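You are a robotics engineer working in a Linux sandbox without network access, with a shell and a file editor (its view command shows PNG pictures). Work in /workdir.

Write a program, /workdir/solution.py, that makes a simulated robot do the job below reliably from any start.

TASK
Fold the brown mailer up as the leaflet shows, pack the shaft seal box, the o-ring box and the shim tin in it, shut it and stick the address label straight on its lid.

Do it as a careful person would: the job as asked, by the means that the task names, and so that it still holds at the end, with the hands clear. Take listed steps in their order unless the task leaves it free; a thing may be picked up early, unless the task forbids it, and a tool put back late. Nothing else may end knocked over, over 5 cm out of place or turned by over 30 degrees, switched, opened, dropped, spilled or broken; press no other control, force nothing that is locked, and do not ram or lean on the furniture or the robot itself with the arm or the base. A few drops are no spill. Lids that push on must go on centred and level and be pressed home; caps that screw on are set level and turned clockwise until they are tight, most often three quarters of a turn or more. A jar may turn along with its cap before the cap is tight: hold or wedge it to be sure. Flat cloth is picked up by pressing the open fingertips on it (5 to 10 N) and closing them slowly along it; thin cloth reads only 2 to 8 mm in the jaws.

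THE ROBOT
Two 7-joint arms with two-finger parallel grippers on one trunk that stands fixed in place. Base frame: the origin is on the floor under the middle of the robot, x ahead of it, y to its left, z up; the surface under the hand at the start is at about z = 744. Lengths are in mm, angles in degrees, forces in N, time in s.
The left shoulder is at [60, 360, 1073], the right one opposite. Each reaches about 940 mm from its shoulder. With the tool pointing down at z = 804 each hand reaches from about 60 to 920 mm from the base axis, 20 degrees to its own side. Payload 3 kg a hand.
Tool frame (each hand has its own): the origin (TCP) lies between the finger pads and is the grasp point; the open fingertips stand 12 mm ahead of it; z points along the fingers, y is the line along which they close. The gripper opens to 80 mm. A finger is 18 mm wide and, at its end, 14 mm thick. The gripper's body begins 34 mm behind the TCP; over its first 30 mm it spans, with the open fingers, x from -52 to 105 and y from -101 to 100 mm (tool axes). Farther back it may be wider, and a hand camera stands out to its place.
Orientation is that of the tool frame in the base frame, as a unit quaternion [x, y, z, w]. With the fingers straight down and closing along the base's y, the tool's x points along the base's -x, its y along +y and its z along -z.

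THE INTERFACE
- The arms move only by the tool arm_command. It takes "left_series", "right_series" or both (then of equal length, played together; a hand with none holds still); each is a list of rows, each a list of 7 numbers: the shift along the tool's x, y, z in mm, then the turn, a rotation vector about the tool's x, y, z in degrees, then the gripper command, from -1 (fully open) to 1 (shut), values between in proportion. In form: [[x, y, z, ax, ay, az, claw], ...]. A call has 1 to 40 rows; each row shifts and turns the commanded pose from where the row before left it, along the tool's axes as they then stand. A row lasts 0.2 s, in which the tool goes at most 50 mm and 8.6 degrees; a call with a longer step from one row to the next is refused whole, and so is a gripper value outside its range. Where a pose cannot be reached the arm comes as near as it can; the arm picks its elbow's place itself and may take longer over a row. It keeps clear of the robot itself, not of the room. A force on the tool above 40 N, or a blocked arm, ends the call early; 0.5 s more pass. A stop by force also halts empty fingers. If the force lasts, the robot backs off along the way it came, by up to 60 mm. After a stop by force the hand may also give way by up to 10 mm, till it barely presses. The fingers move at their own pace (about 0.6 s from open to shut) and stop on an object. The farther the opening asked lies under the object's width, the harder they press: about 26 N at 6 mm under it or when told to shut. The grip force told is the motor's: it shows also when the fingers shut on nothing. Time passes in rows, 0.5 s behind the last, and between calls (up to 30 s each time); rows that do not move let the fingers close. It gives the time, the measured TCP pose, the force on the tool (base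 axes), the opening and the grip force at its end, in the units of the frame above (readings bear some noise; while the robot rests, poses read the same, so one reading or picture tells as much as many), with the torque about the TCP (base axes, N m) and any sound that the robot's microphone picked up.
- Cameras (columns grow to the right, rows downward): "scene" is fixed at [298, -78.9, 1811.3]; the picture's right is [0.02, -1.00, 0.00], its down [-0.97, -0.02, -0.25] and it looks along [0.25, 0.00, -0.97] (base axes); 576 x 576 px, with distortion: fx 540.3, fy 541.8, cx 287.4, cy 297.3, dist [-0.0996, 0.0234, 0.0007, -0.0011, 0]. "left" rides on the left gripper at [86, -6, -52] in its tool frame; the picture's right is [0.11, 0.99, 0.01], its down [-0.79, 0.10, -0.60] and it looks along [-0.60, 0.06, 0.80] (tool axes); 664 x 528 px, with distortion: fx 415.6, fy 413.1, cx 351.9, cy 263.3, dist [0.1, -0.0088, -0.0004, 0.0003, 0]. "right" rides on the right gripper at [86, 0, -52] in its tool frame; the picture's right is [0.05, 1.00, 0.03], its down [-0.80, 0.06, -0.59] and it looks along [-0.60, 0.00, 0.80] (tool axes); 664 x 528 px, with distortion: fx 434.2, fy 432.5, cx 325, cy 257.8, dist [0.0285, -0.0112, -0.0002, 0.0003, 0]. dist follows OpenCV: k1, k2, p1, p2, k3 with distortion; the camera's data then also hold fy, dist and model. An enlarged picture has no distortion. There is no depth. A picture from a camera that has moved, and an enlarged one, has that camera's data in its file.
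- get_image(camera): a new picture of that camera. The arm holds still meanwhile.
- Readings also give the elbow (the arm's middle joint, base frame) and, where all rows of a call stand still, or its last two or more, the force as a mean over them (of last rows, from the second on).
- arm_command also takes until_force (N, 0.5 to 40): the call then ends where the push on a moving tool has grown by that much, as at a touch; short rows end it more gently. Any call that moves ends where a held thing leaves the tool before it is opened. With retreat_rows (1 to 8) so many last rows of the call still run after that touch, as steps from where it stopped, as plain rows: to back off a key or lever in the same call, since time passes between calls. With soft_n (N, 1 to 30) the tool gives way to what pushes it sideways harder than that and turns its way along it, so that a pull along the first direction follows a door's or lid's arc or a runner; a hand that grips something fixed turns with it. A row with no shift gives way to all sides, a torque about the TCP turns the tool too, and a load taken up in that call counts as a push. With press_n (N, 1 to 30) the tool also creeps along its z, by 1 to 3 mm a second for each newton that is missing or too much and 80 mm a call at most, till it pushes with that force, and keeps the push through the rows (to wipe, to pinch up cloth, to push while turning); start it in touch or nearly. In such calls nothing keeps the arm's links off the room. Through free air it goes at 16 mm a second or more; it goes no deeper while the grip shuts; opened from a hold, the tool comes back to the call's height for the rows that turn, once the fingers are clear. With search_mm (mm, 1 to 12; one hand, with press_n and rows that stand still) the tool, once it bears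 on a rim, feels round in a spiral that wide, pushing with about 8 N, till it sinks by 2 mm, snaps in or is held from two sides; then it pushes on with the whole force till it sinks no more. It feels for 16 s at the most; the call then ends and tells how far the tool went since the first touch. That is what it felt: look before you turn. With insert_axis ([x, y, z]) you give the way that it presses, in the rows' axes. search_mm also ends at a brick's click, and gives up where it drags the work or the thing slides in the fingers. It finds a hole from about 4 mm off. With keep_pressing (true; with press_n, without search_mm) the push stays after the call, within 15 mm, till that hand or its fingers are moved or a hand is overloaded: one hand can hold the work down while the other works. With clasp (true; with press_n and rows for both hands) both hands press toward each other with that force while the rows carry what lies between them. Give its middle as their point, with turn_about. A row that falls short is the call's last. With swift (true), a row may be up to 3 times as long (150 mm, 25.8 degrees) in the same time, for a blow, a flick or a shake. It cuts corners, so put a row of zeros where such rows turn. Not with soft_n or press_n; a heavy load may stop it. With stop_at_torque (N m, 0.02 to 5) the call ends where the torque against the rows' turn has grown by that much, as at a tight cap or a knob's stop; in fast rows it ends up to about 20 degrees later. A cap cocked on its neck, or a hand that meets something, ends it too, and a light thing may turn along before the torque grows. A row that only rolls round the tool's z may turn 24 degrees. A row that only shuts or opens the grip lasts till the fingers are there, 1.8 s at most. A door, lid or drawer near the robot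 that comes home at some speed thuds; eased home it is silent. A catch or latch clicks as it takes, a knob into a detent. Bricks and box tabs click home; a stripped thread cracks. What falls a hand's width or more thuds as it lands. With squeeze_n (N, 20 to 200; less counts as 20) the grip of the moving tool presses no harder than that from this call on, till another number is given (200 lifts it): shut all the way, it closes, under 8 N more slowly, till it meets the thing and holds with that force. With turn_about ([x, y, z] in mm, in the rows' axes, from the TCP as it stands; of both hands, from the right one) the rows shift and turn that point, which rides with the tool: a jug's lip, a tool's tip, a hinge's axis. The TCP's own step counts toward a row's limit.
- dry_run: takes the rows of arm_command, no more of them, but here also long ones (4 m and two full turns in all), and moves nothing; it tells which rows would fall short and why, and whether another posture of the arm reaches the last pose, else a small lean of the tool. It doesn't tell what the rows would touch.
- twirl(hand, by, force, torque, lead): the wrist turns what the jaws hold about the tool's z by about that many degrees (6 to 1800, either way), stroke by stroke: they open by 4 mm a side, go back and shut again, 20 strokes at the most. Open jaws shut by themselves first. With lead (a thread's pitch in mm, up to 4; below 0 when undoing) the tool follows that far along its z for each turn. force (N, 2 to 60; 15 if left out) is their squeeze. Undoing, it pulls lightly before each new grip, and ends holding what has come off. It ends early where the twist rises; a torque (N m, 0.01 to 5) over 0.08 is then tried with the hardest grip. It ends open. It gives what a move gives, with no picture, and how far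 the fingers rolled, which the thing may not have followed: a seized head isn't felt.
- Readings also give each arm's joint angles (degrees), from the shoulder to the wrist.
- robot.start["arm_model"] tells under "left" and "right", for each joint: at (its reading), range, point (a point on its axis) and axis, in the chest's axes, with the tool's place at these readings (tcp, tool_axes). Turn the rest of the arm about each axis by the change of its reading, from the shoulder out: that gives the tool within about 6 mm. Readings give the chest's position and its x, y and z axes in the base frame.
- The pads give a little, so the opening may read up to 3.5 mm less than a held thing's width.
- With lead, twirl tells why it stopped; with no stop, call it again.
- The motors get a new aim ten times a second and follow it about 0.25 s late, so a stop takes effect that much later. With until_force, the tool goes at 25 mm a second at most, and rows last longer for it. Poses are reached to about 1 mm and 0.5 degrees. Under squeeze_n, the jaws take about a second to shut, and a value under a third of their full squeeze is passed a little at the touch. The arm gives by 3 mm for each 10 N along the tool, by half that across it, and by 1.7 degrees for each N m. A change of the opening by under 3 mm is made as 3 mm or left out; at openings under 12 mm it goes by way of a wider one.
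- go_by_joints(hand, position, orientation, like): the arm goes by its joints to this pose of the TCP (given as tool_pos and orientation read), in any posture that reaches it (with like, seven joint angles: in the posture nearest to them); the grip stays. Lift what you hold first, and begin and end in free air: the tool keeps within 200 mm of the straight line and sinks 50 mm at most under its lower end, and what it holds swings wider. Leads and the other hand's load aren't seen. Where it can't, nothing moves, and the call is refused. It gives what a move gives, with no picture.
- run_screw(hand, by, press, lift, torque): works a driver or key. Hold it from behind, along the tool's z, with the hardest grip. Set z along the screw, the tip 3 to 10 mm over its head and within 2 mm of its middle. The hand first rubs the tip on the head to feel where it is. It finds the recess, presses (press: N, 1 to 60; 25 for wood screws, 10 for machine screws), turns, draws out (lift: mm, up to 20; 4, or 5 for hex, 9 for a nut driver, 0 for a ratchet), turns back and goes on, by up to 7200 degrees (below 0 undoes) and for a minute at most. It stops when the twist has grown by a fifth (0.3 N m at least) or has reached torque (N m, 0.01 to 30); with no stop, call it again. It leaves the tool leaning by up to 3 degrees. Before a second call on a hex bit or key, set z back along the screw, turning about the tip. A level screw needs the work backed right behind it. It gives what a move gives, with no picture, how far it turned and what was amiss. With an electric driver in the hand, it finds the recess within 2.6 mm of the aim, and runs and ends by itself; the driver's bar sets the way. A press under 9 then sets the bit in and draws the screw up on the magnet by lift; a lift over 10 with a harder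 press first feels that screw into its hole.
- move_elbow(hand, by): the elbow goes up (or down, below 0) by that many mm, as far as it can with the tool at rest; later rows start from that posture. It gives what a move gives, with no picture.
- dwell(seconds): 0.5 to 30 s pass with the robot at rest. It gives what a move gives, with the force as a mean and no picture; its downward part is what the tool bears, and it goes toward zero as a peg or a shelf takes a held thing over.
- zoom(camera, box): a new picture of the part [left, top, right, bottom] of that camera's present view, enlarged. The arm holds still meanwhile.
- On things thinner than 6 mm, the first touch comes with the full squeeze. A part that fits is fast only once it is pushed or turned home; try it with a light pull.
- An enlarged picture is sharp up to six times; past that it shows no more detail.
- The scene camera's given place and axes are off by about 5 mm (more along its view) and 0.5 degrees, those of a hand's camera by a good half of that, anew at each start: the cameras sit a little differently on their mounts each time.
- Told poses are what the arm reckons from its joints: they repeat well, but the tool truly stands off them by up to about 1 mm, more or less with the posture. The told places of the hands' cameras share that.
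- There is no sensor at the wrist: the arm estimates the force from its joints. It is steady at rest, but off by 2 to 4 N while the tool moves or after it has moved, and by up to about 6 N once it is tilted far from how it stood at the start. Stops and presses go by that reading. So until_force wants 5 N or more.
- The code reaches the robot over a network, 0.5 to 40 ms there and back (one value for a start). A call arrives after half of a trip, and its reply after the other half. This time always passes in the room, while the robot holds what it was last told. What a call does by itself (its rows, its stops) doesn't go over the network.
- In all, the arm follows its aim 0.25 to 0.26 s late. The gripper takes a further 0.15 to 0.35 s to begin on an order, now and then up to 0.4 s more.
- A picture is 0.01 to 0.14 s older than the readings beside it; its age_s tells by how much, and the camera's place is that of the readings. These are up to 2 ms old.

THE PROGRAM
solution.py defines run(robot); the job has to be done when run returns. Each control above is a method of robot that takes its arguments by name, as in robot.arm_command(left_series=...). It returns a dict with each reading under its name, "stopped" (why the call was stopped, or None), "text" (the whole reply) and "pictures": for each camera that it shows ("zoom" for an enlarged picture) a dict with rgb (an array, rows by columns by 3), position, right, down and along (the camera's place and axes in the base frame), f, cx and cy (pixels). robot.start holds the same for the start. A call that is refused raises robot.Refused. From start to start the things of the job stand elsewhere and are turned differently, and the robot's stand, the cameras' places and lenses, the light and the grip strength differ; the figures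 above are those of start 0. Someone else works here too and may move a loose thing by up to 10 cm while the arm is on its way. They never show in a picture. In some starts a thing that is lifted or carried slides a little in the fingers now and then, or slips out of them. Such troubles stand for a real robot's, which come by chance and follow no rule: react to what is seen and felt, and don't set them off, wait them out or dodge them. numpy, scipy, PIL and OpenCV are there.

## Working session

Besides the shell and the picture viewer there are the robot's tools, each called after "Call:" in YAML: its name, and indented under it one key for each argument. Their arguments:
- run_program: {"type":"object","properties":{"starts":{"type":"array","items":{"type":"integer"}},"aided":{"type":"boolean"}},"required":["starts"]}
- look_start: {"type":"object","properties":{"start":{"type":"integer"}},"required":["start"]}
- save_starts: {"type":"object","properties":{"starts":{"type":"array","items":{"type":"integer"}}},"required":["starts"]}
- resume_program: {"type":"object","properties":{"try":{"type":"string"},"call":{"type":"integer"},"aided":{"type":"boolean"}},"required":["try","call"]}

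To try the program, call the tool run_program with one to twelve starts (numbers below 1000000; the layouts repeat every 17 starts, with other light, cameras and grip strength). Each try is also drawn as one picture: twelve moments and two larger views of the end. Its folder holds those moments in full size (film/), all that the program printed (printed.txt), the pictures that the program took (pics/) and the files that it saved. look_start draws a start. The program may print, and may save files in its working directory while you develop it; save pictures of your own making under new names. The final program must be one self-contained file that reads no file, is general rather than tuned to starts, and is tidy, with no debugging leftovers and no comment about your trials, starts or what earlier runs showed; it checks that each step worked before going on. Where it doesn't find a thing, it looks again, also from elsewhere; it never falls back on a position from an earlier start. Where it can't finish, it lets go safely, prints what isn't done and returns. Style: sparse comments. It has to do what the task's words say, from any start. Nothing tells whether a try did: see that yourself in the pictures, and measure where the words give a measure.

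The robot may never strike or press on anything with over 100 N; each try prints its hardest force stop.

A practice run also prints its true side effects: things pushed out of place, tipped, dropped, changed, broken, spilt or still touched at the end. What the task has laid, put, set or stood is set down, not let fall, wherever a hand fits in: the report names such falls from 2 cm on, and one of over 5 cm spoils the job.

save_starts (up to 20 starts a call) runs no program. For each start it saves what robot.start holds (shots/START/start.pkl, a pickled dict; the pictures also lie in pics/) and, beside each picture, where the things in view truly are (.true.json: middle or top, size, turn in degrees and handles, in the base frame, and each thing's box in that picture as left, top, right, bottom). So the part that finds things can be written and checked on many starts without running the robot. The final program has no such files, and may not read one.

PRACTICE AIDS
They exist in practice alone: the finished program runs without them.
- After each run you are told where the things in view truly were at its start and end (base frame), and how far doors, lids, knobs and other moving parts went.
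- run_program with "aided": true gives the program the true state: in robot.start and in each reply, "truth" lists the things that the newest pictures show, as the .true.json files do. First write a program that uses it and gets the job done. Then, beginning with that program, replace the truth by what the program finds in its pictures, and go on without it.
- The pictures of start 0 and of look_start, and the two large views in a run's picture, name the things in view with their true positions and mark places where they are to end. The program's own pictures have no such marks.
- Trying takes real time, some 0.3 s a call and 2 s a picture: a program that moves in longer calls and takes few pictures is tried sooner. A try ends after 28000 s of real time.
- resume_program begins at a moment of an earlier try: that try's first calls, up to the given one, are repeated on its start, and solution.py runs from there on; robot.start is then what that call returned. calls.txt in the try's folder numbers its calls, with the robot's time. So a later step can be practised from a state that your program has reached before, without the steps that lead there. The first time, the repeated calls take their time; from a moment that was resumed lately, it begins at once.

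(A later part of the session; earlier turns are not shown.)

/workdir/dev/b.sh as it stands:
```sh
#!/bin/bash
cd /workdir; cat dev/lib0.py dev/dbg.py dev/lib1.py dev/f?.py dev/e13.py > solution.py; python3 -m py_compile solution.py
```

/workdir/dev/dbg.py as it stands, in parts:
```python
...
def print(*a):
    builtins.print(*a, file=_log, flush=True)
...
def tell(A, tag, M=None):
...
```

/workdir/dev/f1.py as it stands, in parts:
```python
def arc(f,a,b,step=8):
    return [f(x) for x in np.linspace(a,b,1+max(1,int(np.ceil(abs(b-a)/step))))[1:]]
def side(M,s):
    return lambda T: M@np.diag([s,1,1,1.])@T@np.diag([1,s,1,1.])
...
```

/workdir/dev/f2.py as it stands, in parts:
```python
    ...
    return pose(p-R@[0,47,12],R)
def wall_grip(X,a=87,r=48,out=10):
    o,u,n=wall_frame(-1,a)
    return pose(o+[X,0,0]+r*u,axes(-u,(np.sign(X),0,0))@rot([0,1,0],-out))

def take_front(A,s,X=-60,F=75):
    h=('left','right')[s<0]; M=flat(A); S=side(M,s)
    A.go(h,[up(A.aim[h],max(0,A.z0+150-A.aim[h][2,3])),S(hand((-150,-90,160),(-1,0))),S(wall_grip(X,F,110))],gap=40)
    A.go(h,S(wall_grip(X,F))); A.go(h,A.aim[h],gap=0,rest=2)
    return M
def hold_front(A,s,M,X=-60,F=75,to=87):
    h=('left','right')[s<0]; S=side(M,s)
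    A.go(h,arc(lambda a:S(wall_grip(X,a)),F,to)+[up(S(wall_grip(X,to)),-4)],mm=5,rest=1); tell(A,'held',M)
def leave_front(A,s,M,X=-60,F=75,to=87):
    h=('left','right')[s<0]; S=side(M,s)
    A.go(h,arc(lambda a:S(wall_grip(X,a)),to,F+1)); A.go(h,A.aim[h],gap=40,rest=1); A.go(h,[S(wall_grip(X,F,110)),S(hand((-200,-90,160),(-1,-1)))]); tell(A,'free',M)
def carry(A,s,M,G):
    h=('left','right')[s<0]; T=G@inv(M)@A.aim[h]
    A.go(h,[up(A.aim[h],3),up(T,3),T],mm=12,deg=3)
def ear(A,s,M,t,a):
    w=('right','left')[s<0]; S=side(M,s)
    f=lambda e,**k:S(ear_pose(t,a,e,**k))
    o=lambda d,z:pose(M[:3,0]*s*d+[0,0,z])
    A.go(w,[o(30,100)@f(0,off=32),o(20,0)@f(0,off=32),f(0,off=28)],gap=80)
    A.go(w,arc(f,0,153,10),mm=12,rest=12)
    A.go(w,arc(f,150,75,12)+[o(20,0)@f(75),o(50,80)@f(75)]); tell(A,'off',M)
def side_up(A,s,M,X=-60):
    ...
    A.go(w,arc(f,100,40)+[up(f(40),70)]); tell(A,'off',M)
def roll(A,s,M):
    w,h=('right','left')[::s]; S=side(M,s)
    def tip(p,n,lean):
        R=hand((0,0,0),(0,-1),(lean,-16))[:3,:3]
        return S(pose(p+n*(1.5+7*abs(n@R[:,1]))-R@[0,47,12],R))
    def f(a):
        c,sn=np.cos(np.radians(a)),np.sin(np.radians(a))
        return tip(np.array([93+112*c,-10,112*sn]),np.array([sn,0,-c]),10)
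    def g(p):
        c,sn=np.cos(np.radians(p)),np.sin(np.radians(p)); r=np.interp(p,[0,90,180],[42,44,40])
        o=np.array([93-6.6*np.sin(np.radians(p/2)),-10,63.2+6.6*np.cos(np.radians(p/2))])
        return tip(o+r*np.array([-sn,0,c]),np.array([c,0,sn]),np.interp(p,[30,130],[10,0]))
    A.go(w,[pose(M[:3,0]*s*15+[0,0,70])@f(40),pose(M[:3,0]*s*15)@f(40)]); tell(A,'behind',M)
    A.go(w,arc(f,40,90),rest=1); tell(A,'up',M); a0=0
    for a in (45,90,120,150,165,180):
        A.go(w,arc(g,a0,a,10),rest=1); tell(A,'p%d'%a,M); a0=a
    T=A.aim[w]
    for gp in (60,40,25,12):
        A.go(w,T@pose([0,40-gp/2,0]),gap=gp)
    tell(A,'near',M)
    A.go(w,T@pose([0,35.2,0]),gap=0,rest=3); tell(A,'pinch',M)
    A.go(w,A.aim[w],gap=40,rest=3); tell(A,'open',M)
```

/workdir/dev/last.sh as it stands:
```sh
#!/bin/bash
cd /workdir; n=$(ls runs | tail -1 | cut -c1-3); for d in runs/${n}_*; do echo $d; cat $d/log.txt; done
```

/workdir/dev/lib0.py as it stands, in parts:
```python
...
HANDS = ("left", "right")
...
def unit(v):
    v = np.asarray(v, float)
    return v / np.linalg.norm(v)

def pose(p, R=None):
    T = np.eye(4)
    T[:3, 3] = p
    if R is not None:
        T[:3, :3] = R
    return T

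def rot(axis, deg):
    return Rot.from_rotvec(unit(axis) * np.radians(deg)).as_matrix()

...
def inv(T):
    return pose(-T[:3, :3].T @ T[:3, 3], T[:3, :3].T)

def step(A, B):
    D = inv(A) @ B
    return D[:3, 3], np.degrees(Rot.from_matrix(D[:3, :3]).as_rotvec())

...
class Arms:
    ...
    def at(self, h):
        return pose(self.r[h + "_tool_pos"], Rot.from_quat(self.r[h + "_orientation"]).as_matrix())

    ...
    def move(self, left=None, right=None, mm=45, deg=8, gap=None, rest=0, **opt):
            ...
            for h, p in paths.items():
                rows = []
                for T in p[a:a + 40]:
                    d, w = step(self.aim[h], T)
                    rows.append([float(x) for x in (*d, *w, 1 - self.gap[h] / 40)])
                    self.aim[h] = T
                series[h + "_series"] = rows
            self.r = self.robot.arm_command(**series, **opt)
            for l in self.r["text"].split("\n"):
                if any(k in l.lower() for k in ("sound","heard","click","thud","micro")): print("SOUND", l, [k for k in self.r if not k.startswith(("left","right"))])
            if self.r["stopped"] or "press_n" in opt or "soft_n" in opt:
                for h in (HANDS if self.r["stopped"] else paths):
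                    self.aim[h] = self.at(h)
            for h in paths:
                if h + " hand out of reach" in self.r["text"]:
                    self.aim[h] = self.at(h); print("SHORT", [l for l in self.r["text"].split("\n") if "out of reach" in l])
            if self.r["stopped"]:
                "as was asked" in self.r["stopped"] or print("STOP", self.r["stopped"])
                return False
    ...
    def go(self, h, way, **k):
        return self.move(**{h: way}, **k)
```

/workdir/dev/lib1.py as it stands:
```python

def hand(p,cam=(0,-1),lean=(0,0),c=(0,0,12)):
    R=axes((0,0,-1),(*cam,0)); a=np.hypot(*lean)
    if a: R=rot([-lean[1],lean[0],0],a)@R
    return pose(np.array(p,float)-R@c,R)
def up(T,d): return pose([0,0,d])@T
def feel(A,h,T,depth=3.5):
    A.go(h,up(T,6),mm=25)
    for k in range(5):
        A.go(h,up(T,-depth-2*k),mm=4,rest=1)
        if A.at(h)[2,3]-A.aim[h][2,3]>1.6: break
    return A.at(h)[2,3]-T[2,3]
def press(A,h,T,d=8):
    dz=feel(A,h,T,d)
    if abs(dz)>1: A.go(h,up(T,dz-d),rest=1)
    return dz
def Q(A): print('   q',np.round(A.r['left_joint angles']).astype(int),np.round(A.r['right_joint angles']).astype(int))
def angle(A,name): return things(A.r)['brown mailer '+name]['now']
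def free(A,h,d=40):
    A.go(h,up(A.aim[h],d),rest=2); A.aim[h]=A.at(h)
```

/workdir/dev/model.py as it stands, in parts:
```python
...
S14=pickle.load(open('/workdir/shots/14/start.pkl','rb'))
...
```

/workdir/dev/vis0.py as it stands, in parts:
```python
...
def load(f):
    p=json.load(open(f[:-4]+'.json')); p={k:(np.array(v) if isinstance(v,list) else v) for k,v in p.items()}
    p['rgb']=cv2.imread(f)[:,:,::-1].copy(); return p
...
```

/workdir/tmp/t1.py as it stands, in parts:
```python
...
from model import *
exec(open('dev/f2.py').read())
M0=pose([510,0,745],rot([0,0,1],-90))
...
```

Call:
resume_program:
  try: "041_start14"
  call: 98
  aided: true

```text
start 14: the program ran to its end; ended at 256 s after 15 calls; force stops 0; side effects: none; picture: runs/044_start14/film.png
truly, at the start (base frame, mm): brown mailer middle [509.0, -57.0, 746.0], turned -81.0 degrees; shaft seal box middle [648.0, 323.0, 754.0], turned 12.0 degrees; brown mailer inside top [512.0, -56.0, 747.0], turned -81.0 degrees; o-ring box middle [796.0, 110.0, 752.0], turned 170.0 degrees; shim tin middle [636.0, 228.0, 753.0], turned 161.0 degrees; address label middle [618.0, -300.0, 819.0], turned -106.0 degrees; label feeder middle [656.0, -311.0, 782.0], turned -106.0 degrees; brown mailer right inner wall middle [539.0, -249.0, 746.0], turned to 0.0 degrees (shut 90.0, open 0.0); brown mailer right wall top middle [533.0, -215.0, 746.0], turned to 0.0 degrees (shut 90.0, open 0.0); brown mailer right outer wall middle [528.0, -180.0, 746.0], turned to -0.0 degrees (shut 90.0, open 0.0); brown mailer right back ear middle [615.0, -158.0, 746.0], turned to 0.0 degrees (shut 90.0, open 0.0); brown mailer right front ear middle [439.0, -186.0, 746.0], turned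 to -0.0 degrees (shut 90.0, open 0.0); brown mailer right lid wing middle [703.0, -133.0, 746.0], turned to 0.0 degrees (shut 90.0, open 0.0); brown mailer back wall middle [598.0, -43.0, 746.0], turned to -0.0 degrees (shut 90.0, open 0.0); brown mailer left inner wall middle [478.0, 135.0, 746.0], turned to 0.0 degrees (shut 90.0, open 0.0); brown mailer front wall middle [419.0, -71.0, 746.0], turned to 0.0 degrees (shut 90.0, open 0.0)
truly, at the end (base frame, mm): brown mailer middle [487.0, 69.0, 746.0], turned -90.0 degrees; shaft seal box middle [648.0, 323.0, 754.0], turned 12.0 degrees; brown mailer inside top [491.0, 69.0, 747.0], turned -90.0 degrees; o-ring box middle [797.0, 114.0, 752.0], turned 170.0 degrees; shim tin middle [636.0, 228.0, 753.0], turned 161.0 degrees; address label middle [618.0, -300.0, 819.0], turned -106.0 degrees; brown mailer right lid wing middle [541.0, -37.0, 867.0], turned to 1.2 degrees (shut 90.0, open 0.0); brown mailer right wall top middle [487.0, -21.0, 809.0], turned to 80.1 degrees (shut 90.0, open 0.0); brown mailer right inner wall middle [487.0, -18.0, 779.0], turned to 99.2 degrees (shut 90.0, open 0.0); brown mailer right outer wall middle [487.0, -25.0, 778.0], turned to 89.6 degrees (shut 90.0, open 0.0); brown mailer right front ear middle [454.0, -21.0, 776.0], turned to 89.5 degrees (shut 90.0, open 0.0); brown mailer lid middle [542.0, 68.0, 866.0], turned to 7.8 degrees (shut 90.0, open 0.0); brown mailer right back ear middle [520.0, -22.0, 777.0], turned to 89.5 degrees (shut 90.0, open 0.0); brown mailer tuck flap middle [533.0, 68.0, 951.0], turned to 0.9 degrees (shut 90.0, open 0.0); brown mailer front wall middle [429.0, 69.0, 777.0], turned to 90.6 degrees (shut 90.0, open 0.0); brown mailer back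 wall middle [547.0, 68.0, 777.0], turned to 88.2 degrees (shut 90.0, open 0.0)
truly, parts that move: brown mailer right inner wall turns from 90 (shut) to 0 (open) degrees: 0 at the start, 0 to 109.3 on the way, 99.2 at the end; brown mailer right wall top turns from 90 (shut) to 0 (open) degrees: 0 at the start, 0 to 80.1 on the way, 80.1 at the end; brown mailer right outer wall turns from 90 (shut) to 0 (open) degrees: -0 at the start, -0 to 90.4 on the way, 89.6 at the end; brown mailer right back ear turns from 90 (shut) to 0 (open) degrees: 0 at the start, 0 to 92.6 on the way, 89.5 at the end; brown mailer right front ear turns from 90 (shut) to 0 (open) degrees: -0 at the start, -0 to 90.1 on the way, 89.5 at the end; brown mailer right lid wing turns from 90 (shut) to 0 (open) degrees: 0 at the start, 0 to 1.2 on the way, 1.2 at the end; brown mailer back wall turns from 90 (shut) to 0 (open) degrees: -0 at the start, -0 to 88.2 on the way, 88.2 at the end; brown mailer left inner wall turns from 90 (shut) to 0 (open) degrees: 0 at the start, 0 to 0.8 on the way, 0.8 at the end
```

```bash
cd /workdir && dev/last.sh
```

```text
runs/044_start14
g60 t228 M[491 67 746] y-90 t0 | l[-55.5 -60.4 35.6] f[5 -2 7] g3 r[115.2 -8.5 25.8] f[-3 -3 7] g60 | F=87 Lo=1 Lt=1 Ro=90 Rt=71 Ri=103 eRF=90 eRB=90 wR=1
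g40 t230 M[491 68 746] y-90 t0 | l[-56.1 -60.5 35.9] f[2 -2 8] g3 r[104.5 -8.5 25.6] f[-4 -1 4] g41 | F=87 Lo=1 Lt=1 Ro=90 Rt=71 Ri=103 eRF=90 eRB=90 wR=1
g25 t231 M[491 68 746] y-90 t0 | l[-56. -60.6 35.9] f[3 -2 8] g3 r[99.1 -8.4 26.1] f[1 -2 5] g25 | F=87 B=83 Lo=1 Ro=90 Rt=69 Ri=109 eRF=90 eRB=90 wR=1
g18 t232 M[490 68 746] y-90 t0 | l[-56.5 -60.7 35.9] f[1 -2 9] g3 r[95.6 -8.6 25.6] f[0 -3 6] g18 | F=87 B=83 Lo=1 Ro=90 Rt=71 Ri=108 eRF=90 eRB=90 wR=1
g12 t234 M[491 68 746] y-90 t0 | l[-56.6 -60.6 35.9] f[1 -2 9] g3 r[92.7 -8.2 25.5] f[0 -1 7] g12 | F=87 B=83 Lo=1 Ro=90 Rt=74 Ri=105 eRF=90 eRB=90 wR=1
pinch t235 M[491 68 746] y-90 t0 | l[-56.6 -60.6 35.9] f[1 -2 8] g3 r[91.6 -8.2 25.4] f[2 -4 7] g9 | F=87 B=83 Lo=1 Ro=90 Rt=75 Ri=105 eRF=90 eRB=90 wR=1
open t238 M[491 68 746] y-90 t0 | l[-57. -60.4 35.6] f[0 -2 9] g3 r[90.5 -8.1 33.9] f[-2 -2 0] g40 | F=87 B=83 Lo=1 Ro=90 Rt=75 Ri=105 eRF=90 eRB=90 wR=1
F91 t239 M[490 69 746] y-90 t0 | l[-57.6 -58.5 35.9] f[1 -1 10] g3 r[90.5 -8.3 33.8] f[-2 -1 0] g40 | F=90 B=83 Lo=1 Ro=90 Rt=74 Ri=105 eRF=90 eRB=90 wR=1
SOUND heard: click, click ['stopped', 'text', 'time', 'chest position', 'chest axes', 'heard', 'truth', 'pictures']
press t241 M[490 69 746] y-90 t0 | l[-57.7 -58.5 35.8] f[1 1 5] g3 r[89.4 -7.7 24.6] f[-1 -2 14] g40 | F=90 B=87 Lo=1 Ro=90 Rt=80 Ri=99 eRF=90 eRB=90 wR=1 ['heard: click click']
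up t243 M[490 69 746] y-90 t0 | l[-57.7 -58.3 35.8] f[0 -1 7] g3 r[87.8 -7.3 124.1] f[0 -1 -1] g40 | F=91 lid=8 Lo=1 Ro=90 Rt=80 Ri=99 eRF=90 eRB=90 wR=1 B~88
free t248 M[487 69 746] y-90 t0 | l[-199.5 -90.1 160. ] f[-1 -2 -1] g40 r[88.4 -7.6 123.2] f[-1 -1 -1] g40 | F=91 B=88 lid=8 tuck=1 Ro=90 Rt=80 Ri=99 eRF=90 eRB=90 wR=1
wait t256 M[487 69 746] y-90 t0 | l[-199.5 -90. 160. ] f[0 -1 0] g40 r[88.5 -7.7 123.3] f[-1 0 -1] g40 | F=91 B=88 lid=8 tuck=1 Ro=90 Rt=80 Ri=99 eRF=90 eRB=90 wR=1
{'name': 'brown mailer right wall top', 'centre': [487.0, -21.0, 809.0], 'moves': 'turns', 'axis': [-1.0, 0.01, 0.0], 'pivot': [487.0, -25.0, 809.0], 'now': 80.1, 'shut_open': [90.0, 0.0]}
{'name': 'brown mailer right inner wall', 'centre': [487.0, -18.0, 779.0], 'handles': [[487.0, -17.0, 756.0]], 'moves': 'turns', 'axis': [-1.0, 0.01, 0.0], 'pivot': [487.0, -18.0, 810.0], 'now': 99.2, 'shut_open': [90.0, 0.0]}
```

```bash
cd /workdir && python3 - <<'E'
s=open('dev/f2.py').read()
a=s.index("def roll(")
s=s[:a]+'''def roll(A,s,M):
    w,h=('right','left')[::s]; S=side(M,s)
    def tip(p,n,lean):
        R=hand((0,0,0),(0,-1),(lean,-16))[:3,:3]
        return S(pose(p+n*(1.5+7*abs(n@R[:,1]))-R@[0,37,12],R))
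    def f(a):
        c,sn=np.cos(np.radians(a)),np.sin(np.radians(a))
        return tip(np.array([93+112*c,-10,112*sn]),np.array([sn,0,-c]),10)
    def g(p):
        c,sn=np.cos(np.radians(p)),np.sin(np.radians(p)); r=np.interp(p,[0,90,180],[42,44,36])
        o=np.array([93-6.6*np.sin(np.radians(p/2)),-10,63.2+6.6*np.cos(np.radians(p/2))])
        return tip(o+r*np.array([-sn,0,c]),np.array([c,0,sn]),np.interp(p,[30,130],[10,0]))
    A.go(w,[pose(M[:3,0]*s*15+[0,0,70])@f(40),pose(M[:3,0]*s*15)@f(40)],gap=60); tell(A,'behind',M)
    A.go(w,arc(f,40,90),rest=1); tell(A,'up',M); a0=0
    for a in (90,150,172):
        A.go(w,arc(g,a0,a,10),rest=1); tell(A,'p%d'%a,M); a0=a
    T=lambda gp,z=28:S(hand((84.9+gp/2,-10,z),(0,-1),(0,-16)))
    for gp in (44,28,12):
        A.go(w,T(gp),gap=gp,rest=1)
    tell(A,'near',M)
    for z in (23,20,17):
        A.go(w,T(12,z),rest=1); tell(A,'z%d'%z,M)
    A.go(w,T(12,28)); A.go(w,T(12,28),gap=40); A.go(w,T(12,120)); tell(A,'open',M)
'''
open('dev/f2.py','w').write(s)
s=open('dev/lib0.py').read()
a=s.index('            for l in self.r["text"].split("\\n"):\n                if any'); b=s.index('            if self.r["stopped"] or "press_n"')
s=s[:a]+'            if self.r.get("heard"): print("HEARD", repr(self.r["heard"]))\n'+s[b:]
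open('dev/lib0.py','w').write(s)
E
cat > dev/e13.py <<'E'

def run(robot):
    A = Arms(robot); A.z0=745.8
    A.go('left',hand((420,400,950),(-1,0)))
    M=take_front(A,-1,F=90)
    hold_front(A,-1,M,F=90,to=89)
    ear(A,-1,M,-1,89); ear(A,-1,M,1,88)
    side_up(A,-1,M)
    roll(A,-1,M)
    leave_front(A,-1,M,F=88,to=89)
E
dev/b.sh; tail -1 runs/044_start14/calls.txt
```

```text
113 256.0 s arm_command
```

Call:
resume_program:
  try: "044_start14"
  call: 113
  aided: true

```text
start 14: the program ran to its end; ended at 335 s after 37 calls; force stops 1, the hardest at 54 N; side effects: so mailer left inner is still touched; picture: runs/045_start14/film.png
truly, at the start (base frame, mm): brown mailer middle [509.0, -57.0, 746.0], turned -81.0 degrees; shaft seal box middle [648.0, 323.0, 754.0], turned 12.0 degrees; brown mailer inside top [512.0, -56.0, 747.0], turned -81.0 degrees; o-ring box middle [796.0, 110.0, 752.0], turned 170.0 degrees; shim tin middle [636.0, 228.0, 753.0], turned 161.0 degrees; address label middle [618.0, -300.0, 819.0], turned -106.0 degrees; label feeder middle [656.0, -311.0, 782.0], turned -106.0 degrees; brown mailer right inner wall middle [539.0, -249.0, 746.0], turned to 0.0 degrees (shut 90.0, open 0.0); brown mailer right wall top middle [533.0, -215.0, 746.0], turned to 0.0 degrees (shut 90.0, open 0.0); brown mailer right outer wall middle [528.0, -180.0, 746.0], turned to -0.0 degrees (shut 90.0, open 0.0); brown mailer right back ear middle [615.0, -158.0, 746.0], turned to 0.0 degrees (shut 90.0, open 0.0); brown mailer right front ear middle [439.0, -186.0, 746.0], turned to -0.0 degrees (shut 90.0, open 0.0); brown mailer right lid wing middle [703.0, -133.0, 746.0], turned to 0.0 degrees (shut 90.0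, open 0.0); brown mailer back wall middle [598.0, -43.0, 746.0], turned to -0.0 degrees (shut 90.0, open 0.0); brown mailer left inner wall middle [478.0, 135.0, 746.0], turned to 0.0 degrees (shut 90.0, open 0.0); brown mailer front wall middle [419.0, -71.0, 746.0], turned to 0.0 degrees (shut 90.0, open 0.0)
truly, at the end (base frame, mm): brown mailer middle [490.0, 73.0, 746.0], turned -90.0 degrees; shaft seal box middle [648.0, 323.0, 754.0], turned 12.0 degrees; brown mailer inside top [494.0, 73.0, 747.0], turned -90.0 degrees; o-ring box middle [797.0, 114.0, 752.0], turned 170.0 degrees; shim tin middle [636.0, 228.0, 753.0], turned 161.0 degrees; address label middle [618.0, -300.0, 819.0], turned -106.0 degrees; brown mailer left inner wall middle [490.0, 143.0, 788.0], turned to 71.8 degrees (shut 90.0, open 0.0); brown mailer left wall top middle [490.0, 166.0, 810.0], turned to 70.5 degrees (shut 90.0, open 0.0); brown mailer left outer wall middle [490.0, 168.0, 777.0], turned to 86.7 degrees (shut 90.0, open 0.0); brown mailer left front ear middle [456.0, 163.0, 777.0], turned to 89.2 degrees (shut 90.0, open 0.0); brown mailer front wall middle [430.0, 73.0, 777.0], turned to 87.4 degrees (shut 90.0, open 0.0); brown mailer left lid wing middle [545.0, 178.0, 867.0], turned to 1.1 degrees (shut 90.0, open 0.0); brown mailer back wall middle [550.0, 73.0, 777.0], turned to 88.6 degrees (shut 90.0, open 0.0); brown mailer lid middle [546.0, 73.0, 866.0], turned to 6.1 degrees (shut 90.0, open 0.0); brown mailer right inner wall middle [490.0, -14.0, 779.0], turned to 99.2 degrees (shut 90.0, open 0.0); brown mailer right wall top middle [490.0, -17.0, 809.0], turned to 80.0 degrees (shut 90.0, open 0.0)
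truly, parts that move: brown mailer right inner wall turns from 90 (shut) to 0 (open) degrees: 0 at the start, 0 to 109.3 on the way, 99.2 at the end; brown mailer right wall top turns from 90 (shut) to 0 (open) degrees: 0 at the start, 0 to 80.1 on the way, 80 at the end; brown mailer right outer wall turns from 90 (shut) to 0 (open) degrees: -0 at the start, -0 to 90.4 on the way, 89.6 at the end; brown mailer right back ear turns from 90 (shut) to 0 (open) degrees: 0 at the start, 0 to 90.2 on the way, 89.5 at the end; brown mailer right front ear turns from 90 (shut) to 0 (open) degrees: -0 at the start, -0 to 90 on the way, 89.5 at the end; brown mailer right lid wing turns from 90 (shut) to 0 (open) degrees: 0 at the start, 0 to 1.2 on the way, 1.2 at the end; brown mailer back wall turns from 90 (shut) to 0 (open) degrees: -0 at the start, -0 to 89.1 on the way, 88.6 at the end; brown mailer left inner wall turns from 90 (shut) to 0 (open) degrees: 0 at the start, 0 to 95.4 on the way, 71.8 at the end
```

```bash
cd /workdir && dev/last.sh
```

```text
runs/045_start14
held t266 M[488 70 747] y-90 t1 | l[-331.6 -67.7 204.2] f[-1 -1 0] g40 r[58.5 -59.2 37. ] f[0 0 8] g3 | F=90 B=88 lid=8 Ro=90 Rt=80 Ri=99 eRF=90 eRB=90 wR=1
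off t279 M[488 70 747] y-90 t1 | l[-207.6 -24.5 112.8] f[0 0 1] g80 r[58.5 -59.2 36.9] f[-1 -1 9] g3 | F=90 B=88 Lt=1 Li=1 Ro=90 Rt=80 Ri=99 eRF=90 eRB=90
off t296 M[488 69 746] y-90 t0 | l[-207.7 25.8 110.3] f[0 -2 -2] g80 r[58.6 -59. 36.8] f[1 -2 8] g3 | F=89 B=89 Lt=1 Li=1 Ro=90 Rt=80 Ri=99 eRF=90 eRB=90
lifted t297 M[487 69 766] y-90 t5 | l[-209.9 -12.8 127.1] f[-2 -1 0] g80 r[61.7 -60.9 50.2] f[-1 -1 0] g3 | F=89 B=89 Lt=1 Li=1 Ro=90 Rt=80 Ri=99 eRF=90 eRB=90
under t299 M[487 69 766] y-90 t5 | l[-180.3 -9.5 27.1] f[-2 0 0] g80 r[62.3 -60.6 49.9] f[1 -1 0] g3 | F=89 Lt=1 Li=1 Ro=90 Rt=80 Ri=99 eLF=85 eRF=90 eRB=90
down t300 M[487 70 748] y-90 t2 | l[-180.1 -10.7 27.1] f[-1 0 1] g80 r[58.7 -60.4 36.9] f[-1 -1 6] g3 | F=89 Lo=7 Lt=4 Li=3 Ro=90 Rt=80 Ri=99 eLF=85 eRF=90 eRB=90
a30 t302 M[488 70 748] y-90 t2 | l[-158.8 -11.2 75.5] f[-2 -2 0] g80 r[58.6 -60.3 36.9] f[-1 -1 7] g3 | F=89 Lo=24 Lt=11 Li=10 Ro=90 Rt=80 Ri=99 eLF=85 eRF=90
a60 t303 M[488 70 748] y-90 t2 | l[-112.8 -12. 111.8] f[-1 -1 -1] g80 r[58.5 -60.2 36.9] f[0 -1 11] g3 | F=89 Lo=54 Lt=8 Li=8 Ro=90 Rt=80 Ri=99 eLF=86 eRF=90
STOP stopped in row 5 (left hand): the force on the tool passed its limit at 54 N (the readings are from after the stop); the commanded pose is now the measured one
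a90 t305 M[492 57 752] y-92 t4 | l[-81.2 -5.9 123.2] f[-1 -2 0] g80 r[70.7 -58. 37.4] f[1 1 0] g3 | F=90 Lo=64 Lt=6 Li=6 Ro=90 Rt=80 Ri=99 eRF=90 eRB=90 wL=1
a100 t307 M[491 57 751] y-92 t3 | l[-36.2 -11.2 118.3] f[-2 -1 1] g80 r[70.6 -58.4 37.3] f[0 -3 0] g3 | F=90 lid=6 Lt=6 Li=5 Ro=90 Rt=80 Ri=99 eRF=90 eRB=90 wL=1 B~92
   q [108  27 -70 144  79  28 -28] [ 59  25 -10 137  43  12 -80]
off t313 M[491 58 751] y-92 t3 | l[-145. -11.5 158.5] f[-2 -2 1] g80 r[70.1 -58.7 37.6] f[-2 -1 1] g3 | F=90 B=88 Lt=1 Li=1 Ro=90 Rt=80 Ri=99 eRF=90 eRB=90 wL=1
behind t314 M[491 58 751] y-92 t3 | l[-235.6 -8.9 60.1] f[-1 -1 1] g60 r[70.1 -58.6 37.6] f[-1 0 0] g3 | F=90 B=88 Lo=47 Lt=1 Li=1 Ro=90 Rt=80 Ri=99 eRF=90 eRB=90
up t317 M[491 57 751] y-92 t3 | l[-138.8 -9.1 105.9] f[-2 -1 0] g60 r[70.3 -58.7 37.6] f[0 -1 1] g3 | F=90 Lo=81 Lt=4 Li=3 Ro=90 Rt=80 Ri=99 eRF=90 eRB=90 wL=1
STOP stopped in row 10 (left hand): the arm was blocked (arm near the other arm); the commanded pose is now the measured one
p90 t322 M[490 56 748] y-92 t1 | l[-83.4 -9. 74.7] f[-2 -1 1] g60 r[71.3 -59.2 36.9] f[2 -1 1] g3 | F=88 Lo=90 Lt=69 Li=8 Ro=90 Rt=80 Ri=99 eLF=90 eRF=90 eLB=90
STOP stopped in row 1 (left hand): the arm was blocked (arm near the other arm); the commanded pose is now the measured one
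p150 t322 M[490 56 748] y-91 t1 | l[-83.6 -9.6 75.3] f[-1 -2 1] g60 r[71.4 -59.4 36.9] f[1 -1 1] g3 | F=88 Lo=90 Lt=68 Li=8 Ro=90 Rt=80 Ri=99 eLF=90 eRF=90 eLB=90
p172 t324 M[489 60 746] y-91 t0 | l[-100.1 -8.9 36.8] f[16 -4 16] g62 r[67.2 -59.9 37. ] f[-12 2 -1] g3 | F=87 Lo=89 Lt=91 Li=73 Ro=90 Rt=80 Ri=99 eLF=89 eRF=90 eLB=89
STOP stopped in row 2 (right hand): the arm was blocked (forearm on the other arm); the commanded pose is now the measured one
near t326 M[490 71 747] y-89 t1 | l[-89.3 -10.2 37.6] f[7 -3 2] g16 r[58.2 -57. 38.3] f[-9 0 -3] g3 | F=87 Lo=89 Lt=83 Li=84 Ro=90 Rt=80 Ri=99 eLF=89 eRF=90 eLB=90 ['the left forearm leant on something up to 99 N' 'hardest press of base trunk or arm so far: 94 N']
STOP stopped in row 1 (left hand): the arm was blocked (forearm on the other arm); the commanded pose is now the measured one
z23 t327 M[491 69 747] y-90 t1 | l[-87.9 -9.2 38.6] f[-1 -2 0] g14 r[59.4 -57.4 37.3] f[-1 -1 -1] g3 | F=87 Lo=89 Lt=79 Li=90 Ro=90 Rt=80 Ri=99 eLF=89 eRF=90 eLB=90 ['the left forearm leant on something up to 45 N' 'hardest press of base trunk or arm so far: 94 N']
STOP stopped in row 1 (left hand): the arm was blocked (arm near the other arm); the commanded pose is now the measured one
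z20 t328 M[490 68 746] y-90 t0 | l[-87.5 -9.4 38.8] f[-1 0 0] g13 r[60.3 -57.5 37.1] f[-1 -1 -2] g3 | F=87 Lo=89 Lt=76 Li=94 Ro=90 Rt=80 Ri=99 eLF=90 eRF=90 eLB=90 ['the left forearm leant on something up to 22 N' 'hardest press of base trunk or arm so far: 94 N']
STOP stopped in row 2 (left hand): the arm was blocked (forearm on the other arm); the commanded pose is now the measured one
z17 t329 M[491 68 746] y-90 t0 | l[-87.4 -8. 37.7] f[-2 -1 0] g13 r[60.5 -56.7 36.9] f[-1 -1 1] g3 | F=87 Lo=89 Lt=76 Li=95 Ro=90 Rt=80 Ri=99 eLF=90 eRF=90 eLB=90 ['the left forearm leant on something up to 38 N' 'hardest press of base trunk or arm so far: 94 N']
STOP stopped in row 1 (left hand): the arm was blocked (arm near the other arm); the commanded pose is now the measured one
STOP stopped in row 1 (left hand): the arm was blocked (arm near the other arm); the commanded pose is now the measured one
STOP stopped in row 1 (left hand): the arm was blocked (arm near the other arm); the commanded pose is now the measured one
open t331 M[491 69 746] y-89 t0 | l[-87.2 -8.3 38.1] f[2 -2 -2] g40 r[60.3 -56.8 37. ] f[-2 -1 0] g3 | F=87 Lo=87 Lt=72 Li=75 Ro=90 Rt=80 Ri=99 eLF=89 eRF=90 eLB=89 ['the left forearm leant on something up to 6 N' 'hardest press of base trunk or arm so far: 94 N']
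STOP stopped in row 1 (left hand): the arm was blocked (forearm on the other arm); the commanded pose is now the measured one
free t335 M[490 73 746] y-90 t0 | l[-87.5 -8.1 38.5] f[0 -1 0] g40 r[200.1 -91.3 159.6] f[-2 -1 0] g40 | F=87 B=89 lid=6 Lo=87 Lt=70 Li=72 Ri=99 eLF=89 eLB=89 wL=1 ['hardest press of base trunk or arm so far: 94 N']
```

```bash
cd /workdir && python3 - <<'E'
import sys; sys.path.insert(0,'dev')
from model import *
for h in HANDS:
    m=S14['arm_model'][h]; print(h,m['range']); print(np.array(m['point'])); print(np.round(m['axis'],2).tolist(), m['at'])
E
sed -i 's/            if self.r.get("heard"): print/            if getattr(self,"showq",0): print("   q",np.round(self.r["left_joint angles"]).astype(int),np.round(self.r["right_joint angles"]).astype(int),np.round(self.r["left_elbow"]),np.round(self.r["right_elbow"]))\n&/' dev/lib0.py
cat > dev/e13.py <<'E'

def run(robot):
    A = Arms(robot); A.z0=745.8; A.showq=1
    A.go('left',hand((420,400,950),(-1,0)))
    M=take_front(A,-1,F=90)
    hold_front(A,-1,M,F=90,to=89)
    ear(A,-1,M,-1,89); ear(A,-1,M,1,88)
    T=A.aim['left']
    A.r=robot.go_by_joints(hand='left',position=list(T[:3,3]),orientation=list(Rot.from_matrix(T[:3,:3]).as_quat()),like=[-20,10,20,130,0,30,0]); Q(A); tell(A,'gbj',M); print(A.r['text'][:200])
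E
dev/b.sh
```

```text
left [[-164.0, 164.0], [-99.0, 99.0], [-164.0, 164.0], [6.0, 174.0], [-164.0, 164.0], [-33.0, 179.0], [-209.0, 119.0]]
[[ 60.  360.    0. ]
 [ 60.  360.    0. ]
 [ 29.5 359.6 314.5]
 [111.5 355.6 322.5]
 [472.  339.4 167.4]
 [472.  339.4 167.4]
 [559.9 335.6  60.4]]
[[0.0, 0.0, -1.0], [-0.01, 1.0, 0.0], [0.1, 0.0, -1.0], [0.05, 1.0, 0.01], [-0.81, 0.04, 0.58], [0.04, 1.0, 0.0], [0.0, -0.0, 1.0]] [-0.8, -5.55, 3.54, 130.91, 0.39, 54.64, 2.47]
right [[-164.0, 164.0], [-99.0, 99.0], [-164.0, 164.0], [6.0, 174.0], [-164.0, 164.0], [-33.0, 179.0], [-209.0, 119.0]]
[[  60.  -360.     0. ]
 [  60.  -360.     0. ]
 [  21.5 -365.4  313.6]
 [ 101.  -345.9  323.7]
 [ 454.2 -261.5  174. ]
 [ 454.2 -261.5  174. ]
 [ 539.8 -241.3   67. ]]
[[0.0, 0.0, 1.0], [-0.14, 0.99, 0.0], [-0.12, -0.02, 0.99], [-0.24, 0.97, -0.01], [0.8, 0.19, -0.57], [-0.23, 0.97, 0.0], [-0.0, 0.0, -1.0]] [8.05, -7.07, 5.73, 131.56, 0.85, 55.48, 13.26]
```

Call:
resume_program:
  try: "044_start14"
  call: 113
  aided: true

```text
start 14: the program ran to its end; ended at 299 s after 12 calls; force stops 0; side effects: so mailer front is still touched; picture: runs/046_start14/film.png
truly, at the start (base frame, mm): brown mailer middle [509.0, -57.0, 746.0], turned -81.0 degrees; shaft seal box middle [648.0, 323.0, 754.0], turned 12.0 degrees; brown mailer inside top [512.0, -56.0, 747.0], turned -81.0 degrees; o-ring box middle [796.0, 110.0, 752.0], turned 170.0 degrees; shim tin middle [636.0, 228.0, 753.0], turned 161.0 degrees; address label middle [618.0, -300.0, 819.0], turned -106.0 degrees; label feeder middle [656.0, -311.0, 782.0], turned -106.0 degrees; brown mailer right inner wall middle [539.0, -249.0, 746.0], turned to 0.0 degrees (shut 90.0, open 0.0);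 brown mailer right wall top middle [533.0, -215.0, 746.0], turned to 0.0 degrees (shut 90.0, open 0.0); brown mailer right outer wall middle [528.0, -180.0, 746.0], turned to -0.0 degrees (shut 90.0, open 0.0); brown mailer right back ear middle [615.0, -158.0, 746.0], turned to 0.0 degrees (shut 90.0, open 0.0); brown mailer right front ear middle [439.0, -186.0, 746.0], turned to -0.0 degrees (shut 90.0, open 0.0); brown mailer right lid wing middle [703.0, -133.0, 746.0], turned to 0.0 degrees (shut 90.0, open 0.0); brown mailer back wall middle [598.0, -43.0, 746.0], turned to -0.0 degrees (shut 90.0, open 0.0); brown mailer left inner wall middle [478.0, 135.0, 746.0], turned to 0.0 degrees (shut 90.0, open 0.0); brown mailer front wall middle [419.0, -71.0, 746.0], turned to 0.0 degrees (shut 90.0, open 0.0)
truly, at the end (base frame, mm): brown mailer middle [488.0, 70.0, 746.0], turned -90.0 degrees; shaft seal box middle [648.0, 323.0, 754.0], turned 12.0 degrees; brown mailer inside top [492.0, 70.0, 747.0], turned -90.0 degrees; o-ring box middle [797.0, 114.0, 752.0], turned 170.0 degrees; shim tin middle [636.0, 228.0, 753.0], turned 161.0 degrees; address label middle [618.0, -300.0, 819.0], turned -106.0 degrees; brown mailer front wall middle [428.0, 70.0, 777.0], turned to 89.0 degrees (shut 90.0, open 0.0); brown mailer right inner wall middle [488.0, -17.0, 779.0], turned to 99.2 degrees (shut 90.0, open 0.0); brown mailer right wall top middle [488.0, -21.0, 809.0], turned to 80.1 degrees (shut 90.0, open 0.0); brown mailer right outer wall middle [488.0, -24.0, 778.0], turned to 89.6 degrees (shut 90.0, open 0.0); brown mailer left lid wing middle [541.0, 175.0, 867.0], turned to -0.0 degrees (shut 90.0, open 0.0); brown mailer left inner wall middle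 [489.0, 264.0, 748.0], turned to 0.8 degrees (shut 90.0, open 0.0); brown mailer left wall top middle [489.0, 229.0, 746.0], turned to 1.0 degrees (shut 90.0, open 0.0); brown mailer back wall middle [547.0, 69.0, 778.0], turned to 89.1 degrees (shut 90.0, open 0.0); brown mailer right lid wing middle [540.0, -36.0, 867.0], turned to 1.2 degrees (shut 90.0, open 0.0); brown mailer lid middle [541.0, 69.0, 866.0], turned to 7.8 degrees (shut 90.0, open 0.0)
truly, parts that move: brown mailer right inner wall turns from 90 (shut) to 0 (open) degrees: 0 at the start, 0 to 99.2 on the way, 99.2 at the end; brown mailer right wall top turns from 90 (shut) to 0 (open) degrees: 0 at the start, 0 to 80.1 on the way, 80.1 at the end; brown mailer right outer wall turns from 90 (shut) to 0 (open) degrees: -0 at the start, -0 to 89.6 on the way, 89.6 at the end; brown mailer right back ear turns from 90 (shut) to 0 (open) degrees: 0 at the start, 0 to 0 on the way, 0 at the end; brown mailer right front ear turns from 90 (shut) to 0 (open) degrees: -0 at the start, -0 to 89.5 on the way, 89.5 at the end; brown mailer right lid wing turns from 90 (shut) to 0 (open) degrees: 0 at the start, 0 to 1.2 on the way, 1.2 at the end; brown mailer back wall turns from 90 (shut) to 0 (open) degrees: -0 at the start, -0 to 89.1 on the way, 89.1 at the end; brown mailer left inner wall turns from 90 (shut) to 0 (open) degrees: 0 at the start, 0 to 0.8 on the way, 0.8 at the end
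```

```bash
cd /workdir && dev/last.sh | cut -c1-200
```

```text
runs/046_start14
   q [-137   36  126  158  -37   51   21] [ 79  17 -37 138  -4  17  47] [   1.  507. 1359.] [ 140. -218. 1356.]
   q [-137   35  126  158  -37   51   21] [ 67  16 -20 137  32  24 -71] [   1.  507. 1359.] [ 151. -221. 1354.]
   q [-137   35  126  158  -37   51   21] [ 60  26 -12 134  42  18 -80] [   1.  507. 1359.] [ 178. -187. 1323.]
   q [-137   35  126  158  -37   51   21] [ 60  26 -12 134  42  18 -80] [   1.  507. 1359.] [ 179. -187. 1323.]
   q [-137   35  126  158  -37   51   21] [ 61  26 -12 134  42  16 -79] [   1.  507. 1359.] [ 177. -186. 1323.]
held t266 M[488 70 747] y-90 t1 | l[-331.6 -67.7 204.2] f[-1 -1 0] g40 r[58.5 -59.2 37. ] f[0 0 8] g3 | F=90 B=88 lid=8 tuck=1 Ro=90 Rt=80 Ri=99 eRF=90 wR=1
   q [-21  13  29 164 -26   3  35] [ 61  26 -12 134  41  16 -79] [ 208.  373. 1364.] [ 177. -185. 1323.]
   q [-13  22  30 148 -27  13  41] [ 61  26 -12 134  41  16 -79] [ 247.  361. 1341.] [ 177. -186. 1323.]
   q [-49   0  60 155  11  24   1] [ 61  26 -12 134  41  16 -79] [ 142.  345. 1389.] [ 177. -185. 1323.]
off t279 M[488 70 747] y-90 t1 | l[-207.1 -24.1 112.6] f[-1 0 0] g80 r[58.5 -59.2 36.9] f[1 -2 10] g3 | F=90 B=88 Lt=1 Li=1 Ro=90 Rt=80 Ri=99 eRF=90 wR=1
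   q [-40  51  49 119 -25  26 -70] [ 61  26 -12 134  41  16 -79] [ 314.  492. 1231.] [ 177. -185. 1323.]
   q [ 64  32 -32 131 142   8 -90] [ 61  26 -12 134  41  16 -79] [ 198.  172. 1302.] [ 177. -186. 1323.]
   q [ 50  10 -29 148  90   5 -67] [ 61  26 -12 134  41  16 -79] [ 171.  291. 1372.] [ 177. -185. 1323.]
off t296 M[488 69 746] y-90 t0 | l[-207.4 25.3 110.3] f[0 -3 -2] g80 r[58.5 -59.1 36.8] f[1 -2 11] g3 | F=89 B=89 Lt=1 Li=1 Ro=90 Rt=80 Ri=99 eRF=90 wR=1
   q [-38  12  54 156  42 -10 -29] [ 61  26 -12 134  41  16 -79]
gbj t299 M[488 70 746] y-90 t0 | l[-206.3 25.9 109.8] f[0 -3 0] g80 r[58.4 -59. 36.8] f[1 -1 10] g3 | F=89 B=89 Lt=1 Li=1 Ro=90 Rt=80 Ri=99 eRF=90 wR=1
time: 299.3
left_tool_pos: [508.4, 277.2, 866.6]
left_orientation: [0.0, 0.978, -0.081, 0.192]
left_ft_force: [-2.8, 0.2, -0.5]
left_wrist_torque: [-0.05, -0.18, 0.34]
left_grip_width: 80.0
left_gripp
```

```bash
cd /workdir && cat >> dev/lib1.py <<'E'

class Chain:
    EASY=np.array([0,15,25,130,-20,40,0.]); WEIGHT=np.array([.5,.2,.5,.1,.6,.1,.05])
    def __init__(s,start,h):
        m=start['arm_model'][h]; C=pose(start['chest position'],np.array(start['chest axes']).T)
        s.at=np.array(m['at']); s.lim=np.array(m['range']); s.p=np.array(m['point'])@C[:3,:3].T+C[:3,3]; s.a=np.array([C[:3,:3]@unit(a) for a in m['axis']])
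        s.T=C@pose(m['tcp'],Rot.from_matrix(np.array(m['tool_axes']).T).as_matrix())
    def fk(s,q):
        T=np.eye(4); P=[];A=[]
        for p,a,R in zip(s.p,s.a,Rot.from_rotvec(s.a*np.radians(q-s.at)[:,None]).as_matrix()):
            P.append(T[:3,:3]@p+T[:3,3]); A.append(T[:3,:3]@a); T=T@pose(p-R@p,R)
        return T@s.T,np.array(P),np.array(A)
    def ik(s,G,n=70):
        q=s.EASY.copy()
        for it in range(n):
            T,P,A=s.fk(q); e=np.r_[(G[:3,3]-T[:3,3])/300,Rot.from_matrix(G[:3,:3]@T[:3,:3].T).as_rotvec()]
            J=np.vstack([np.cross(A,T[:3,3]-P).T/300,A.T]); Ji=J.T@np.linalg.inv(J@J.T+1e-3*np.eye(6))
            g=np.radians(s.WEIGHT*(s.EASY-q)+4*(np.maximum(0,s.lim[:,0]+15-q)-np.maximum(0,q-s.lim[:,1]+15)))
            dq=np.degrees(Ji@e+(np.eye(7)-Ji@J)@g*(0.2 if it<n-8 else 0)); q=np.clip(q+dq*min(1,20/np.abs(dq).max()),*s.lim.T)
        return q,np.linalg.norm(e)*300
def relax(A,h):
    if not hasattr(A,'chain'):
        import pickle; S=A.robot.start if 'arm_model' in A.robot.start else ARM_MODEL
        A.chain={k:Chain(S,k) for k in HANDS}
    T=A.aim[h]; q,e=A.chain[h].ik(T); q0=np.array(A.r[h+'_joint angles'])
    if e<2 and np.abs(q-q0).max()>20:
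        A.r=A.robot.go_by_joints(hand=h,position=T[:3,3].tolist(),orientation=Rot.from_matrix(T[:3,:3]).as_quat().tolist(),like=q.tolist())
        print('relax',h,q0.astype(int),q.astype(int),np.array(A.r[h+'_joint angles']).astype(int),step(T,A.at(h)),A.r['stopped'] or '')
E
python3 - <<'E'
import pickle
S=pickle.load(open('/workdir/shots/14/start.pkl','rb'))
open('/workdir/dev/dbg.py','a').write('\nARM_MODEL=%r\n'%{k:S[k] for k in ('arm_model','chest position','chest axes')})
E
sed -i 's/def wall_grip(X,a=87,r=48,out=10)/def wall_grip(X,a=87,r=49,out=20)/' dev/f2.py
cat > dev/e13.py <<'E'

def run(robot):
    A = Arms(robot); A.z0=745.8; A.showq=1
    A.move(left=hand((500,330,980),(-1,0)),right=hand((470,-200,980),(0,-1))); relax(A,'left'); relax(A,'right')
    M=take_front(A,-1,F=90)
    G=pose([500,-60,A.z0],rot([0,0,1],-90))
    carry(A,-1,M,G); tell(A,'carried'); M=G
    hold_front(A,-1,M,F=90,to=89)
    ear(A,-1,M,-1,89); ear(A,-1,M,1,88); relax(A,'left'); tell(A,'rel',M)
    A.showq=0
    side_up(A,-1,M)
    roll(A,-1,M); Q(A)
    leave_front(A,-1,M,F=88,to=89)
E
dev/b.sh
```

```text
(no output)
```

Call:
resume_program:
  try: "044_start14"
  call: 113
  aided: true

```text
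start 14: the program ran to its end; ended at 347 s after 41 calls; force stops 3, the hardest at 52 N; side effects: none; picture: runs/047_start14/film.png
truly, at the start (base frame, mm): brown mailer middle [509.0, -57.0, 746.0], turned -81.0 degrees; shaft seal box middle [648.0, 323.0, 754.0], turned 12.0 degrees; brown mailer inside top [512.0, -56.0, 747.0], turned -81.0 degrees; o-ring box middle [796.0, 110.0, 752.0], turned 170.0 degrees; shim tin middle [636.0, 228.0, 753.0], turned 161.0 degrees; address label middle [618.0, -300.0, 819.0], turned -106.0 degrees; label feeder middle [656.0, -311.0, 782.0], turned -106.0 degrees; brown mailer right inner wall middle [539.0, -249.0, 746.0], turned to 0.0 degrees (shut 90.0, open 0.0); brown mailer right wall top middle [533.0, -215.0, 746.0], turned to 0.0 degrees (shut 90.0, open 0.0); brown mailer right outer wall middle [528.0, -180.0, 746.0], turned to -0.0 degrees (shut 90.0, open 0.0); brown mailer right back ear middle [615.0, -158.0, 746.0], turned to 0.0 degrees (shut 90.0, open 0.0); brown mailer right front ear middle [439.0, -186.0, 746.0], turned to -0.0 degrees (shut 90.0, open 0.0); brown mailer right lid wing middle [703.0, -133.0, 746.0], turned to 0.0 degrees (shut 90.0, open 0.0); brown mailer back wall middle [598.0, -43.0, 746.0], turned to -0.0 degrees (shut 90.0, open 0.0); brown mailer left inner wall middle [478.0, 135.0, 746.0], turned to 0.0 degrees (shut 90.0, open 0.0); brown mailer front wall middle [419.0, -71.0, 746.0], turned to 0.0 degrees (shut 90.0, open 0.0)
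truly, at the end (base frame, mm): brown mailer middle [500.0, -60.0, 746.0], turned -90.0 degrees; shaft seal box middle [648.0, 323.0, 754.0], turned 12.0 degrees; brown mailer inside top [504.0, -60.0, 747.0], turned -90.0 degrees; o-ring box middle [797.0, 114.0, 752.0], turned 170.0 degrees; shim tin middle [636.0, 228.0, 753.0], turned 161.0 degrees; address label middle [618.0, -300.0, 819.0], turned -106.0 degrees; brown mailer left inner wall middle [500.0, 45.0, 816.0], turned to 43.3 degrees (shut 90.0, open 0.0); brown mailer left lid wing middle [560.0, 45.0, 867.0], turned to 8.5 degrees (shut 90.0, open 0.0); brown mailer left wall top middle [501.0, 73.0, 798.0], turned to 56.3 degrees (shut 90.0, open 0.0); brown mailer left front ear middle [467.0, 32.0, 777.0], turned to 85.7 degrees (shut 90.0, open 0.0); brown mailer left outer wall middle [500.0, 54.0, 770.0], turned to 50.1 degrees (shut 90.0, open 0.0); brown mailer left back ear middle [534.0, 32.0, 777.0], turned to 85.1 degrees (shut 90.0, open 0.0); brown mailer lid middle [563.0, -60.0, 866.0], turned to -0.0 degrees (shut 90.0, open 0.0); brown mailer tuck flap middle [566.0, -60.0, 951.0], turned to 0.8 degrees (shut 90.0, open 0.0); brown mailer front wall middle [441.0, -60.0, 777.0], turned to 88.7 degrees (shut 90.0, open 0.0); brown mailer back wall middle [560.0, -60.0, 777.0], turned to 88.0 degrees (shut 90.0, open 0.0)
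truly, parts that move: brown mailer right inner wall turns from 90 (shut) to 0 (open) degrees: 0 at the start, 0 to 99.2 on the way, 99.2 at the end; brown mailer right wall top turns from 90 (shut) to 0 (open) degrees: 0 at the start, 0 to 80.1 on the way, 80 at the end; brown mailer right outer wall turns from 90 (shut) to 0 (open) degrees: -0 at the start, -0 to 89.6 on the way, 89.6 at the end; brown mailer right back ear turns from 90 (shut) to 0 (open) degrees: 0 at the start, 0 to 0 on the way, 0 at the end; brown mailer right front ear turns from 90 (shut) to 0 (open) degrees: -0 at the start, -0 to 89.5 on the way, 89.5 at the end; brown mailer right lid wing turns from 90 (shut) to 0 (open) degrees: 0 at the start, 0 to 1.2 on the way, 1.2 at the end; brown mailer back wall turns from 90 (shut) to 0 (open) degrees: -0 at the start, -0 to 89.1 on the way, 88 at the end; brown mailer left inner wall turns from 90 (shut) to 0 (open) degrees: 0 at the start, 0 to 78.3 on the way, 43.3 at the end
```

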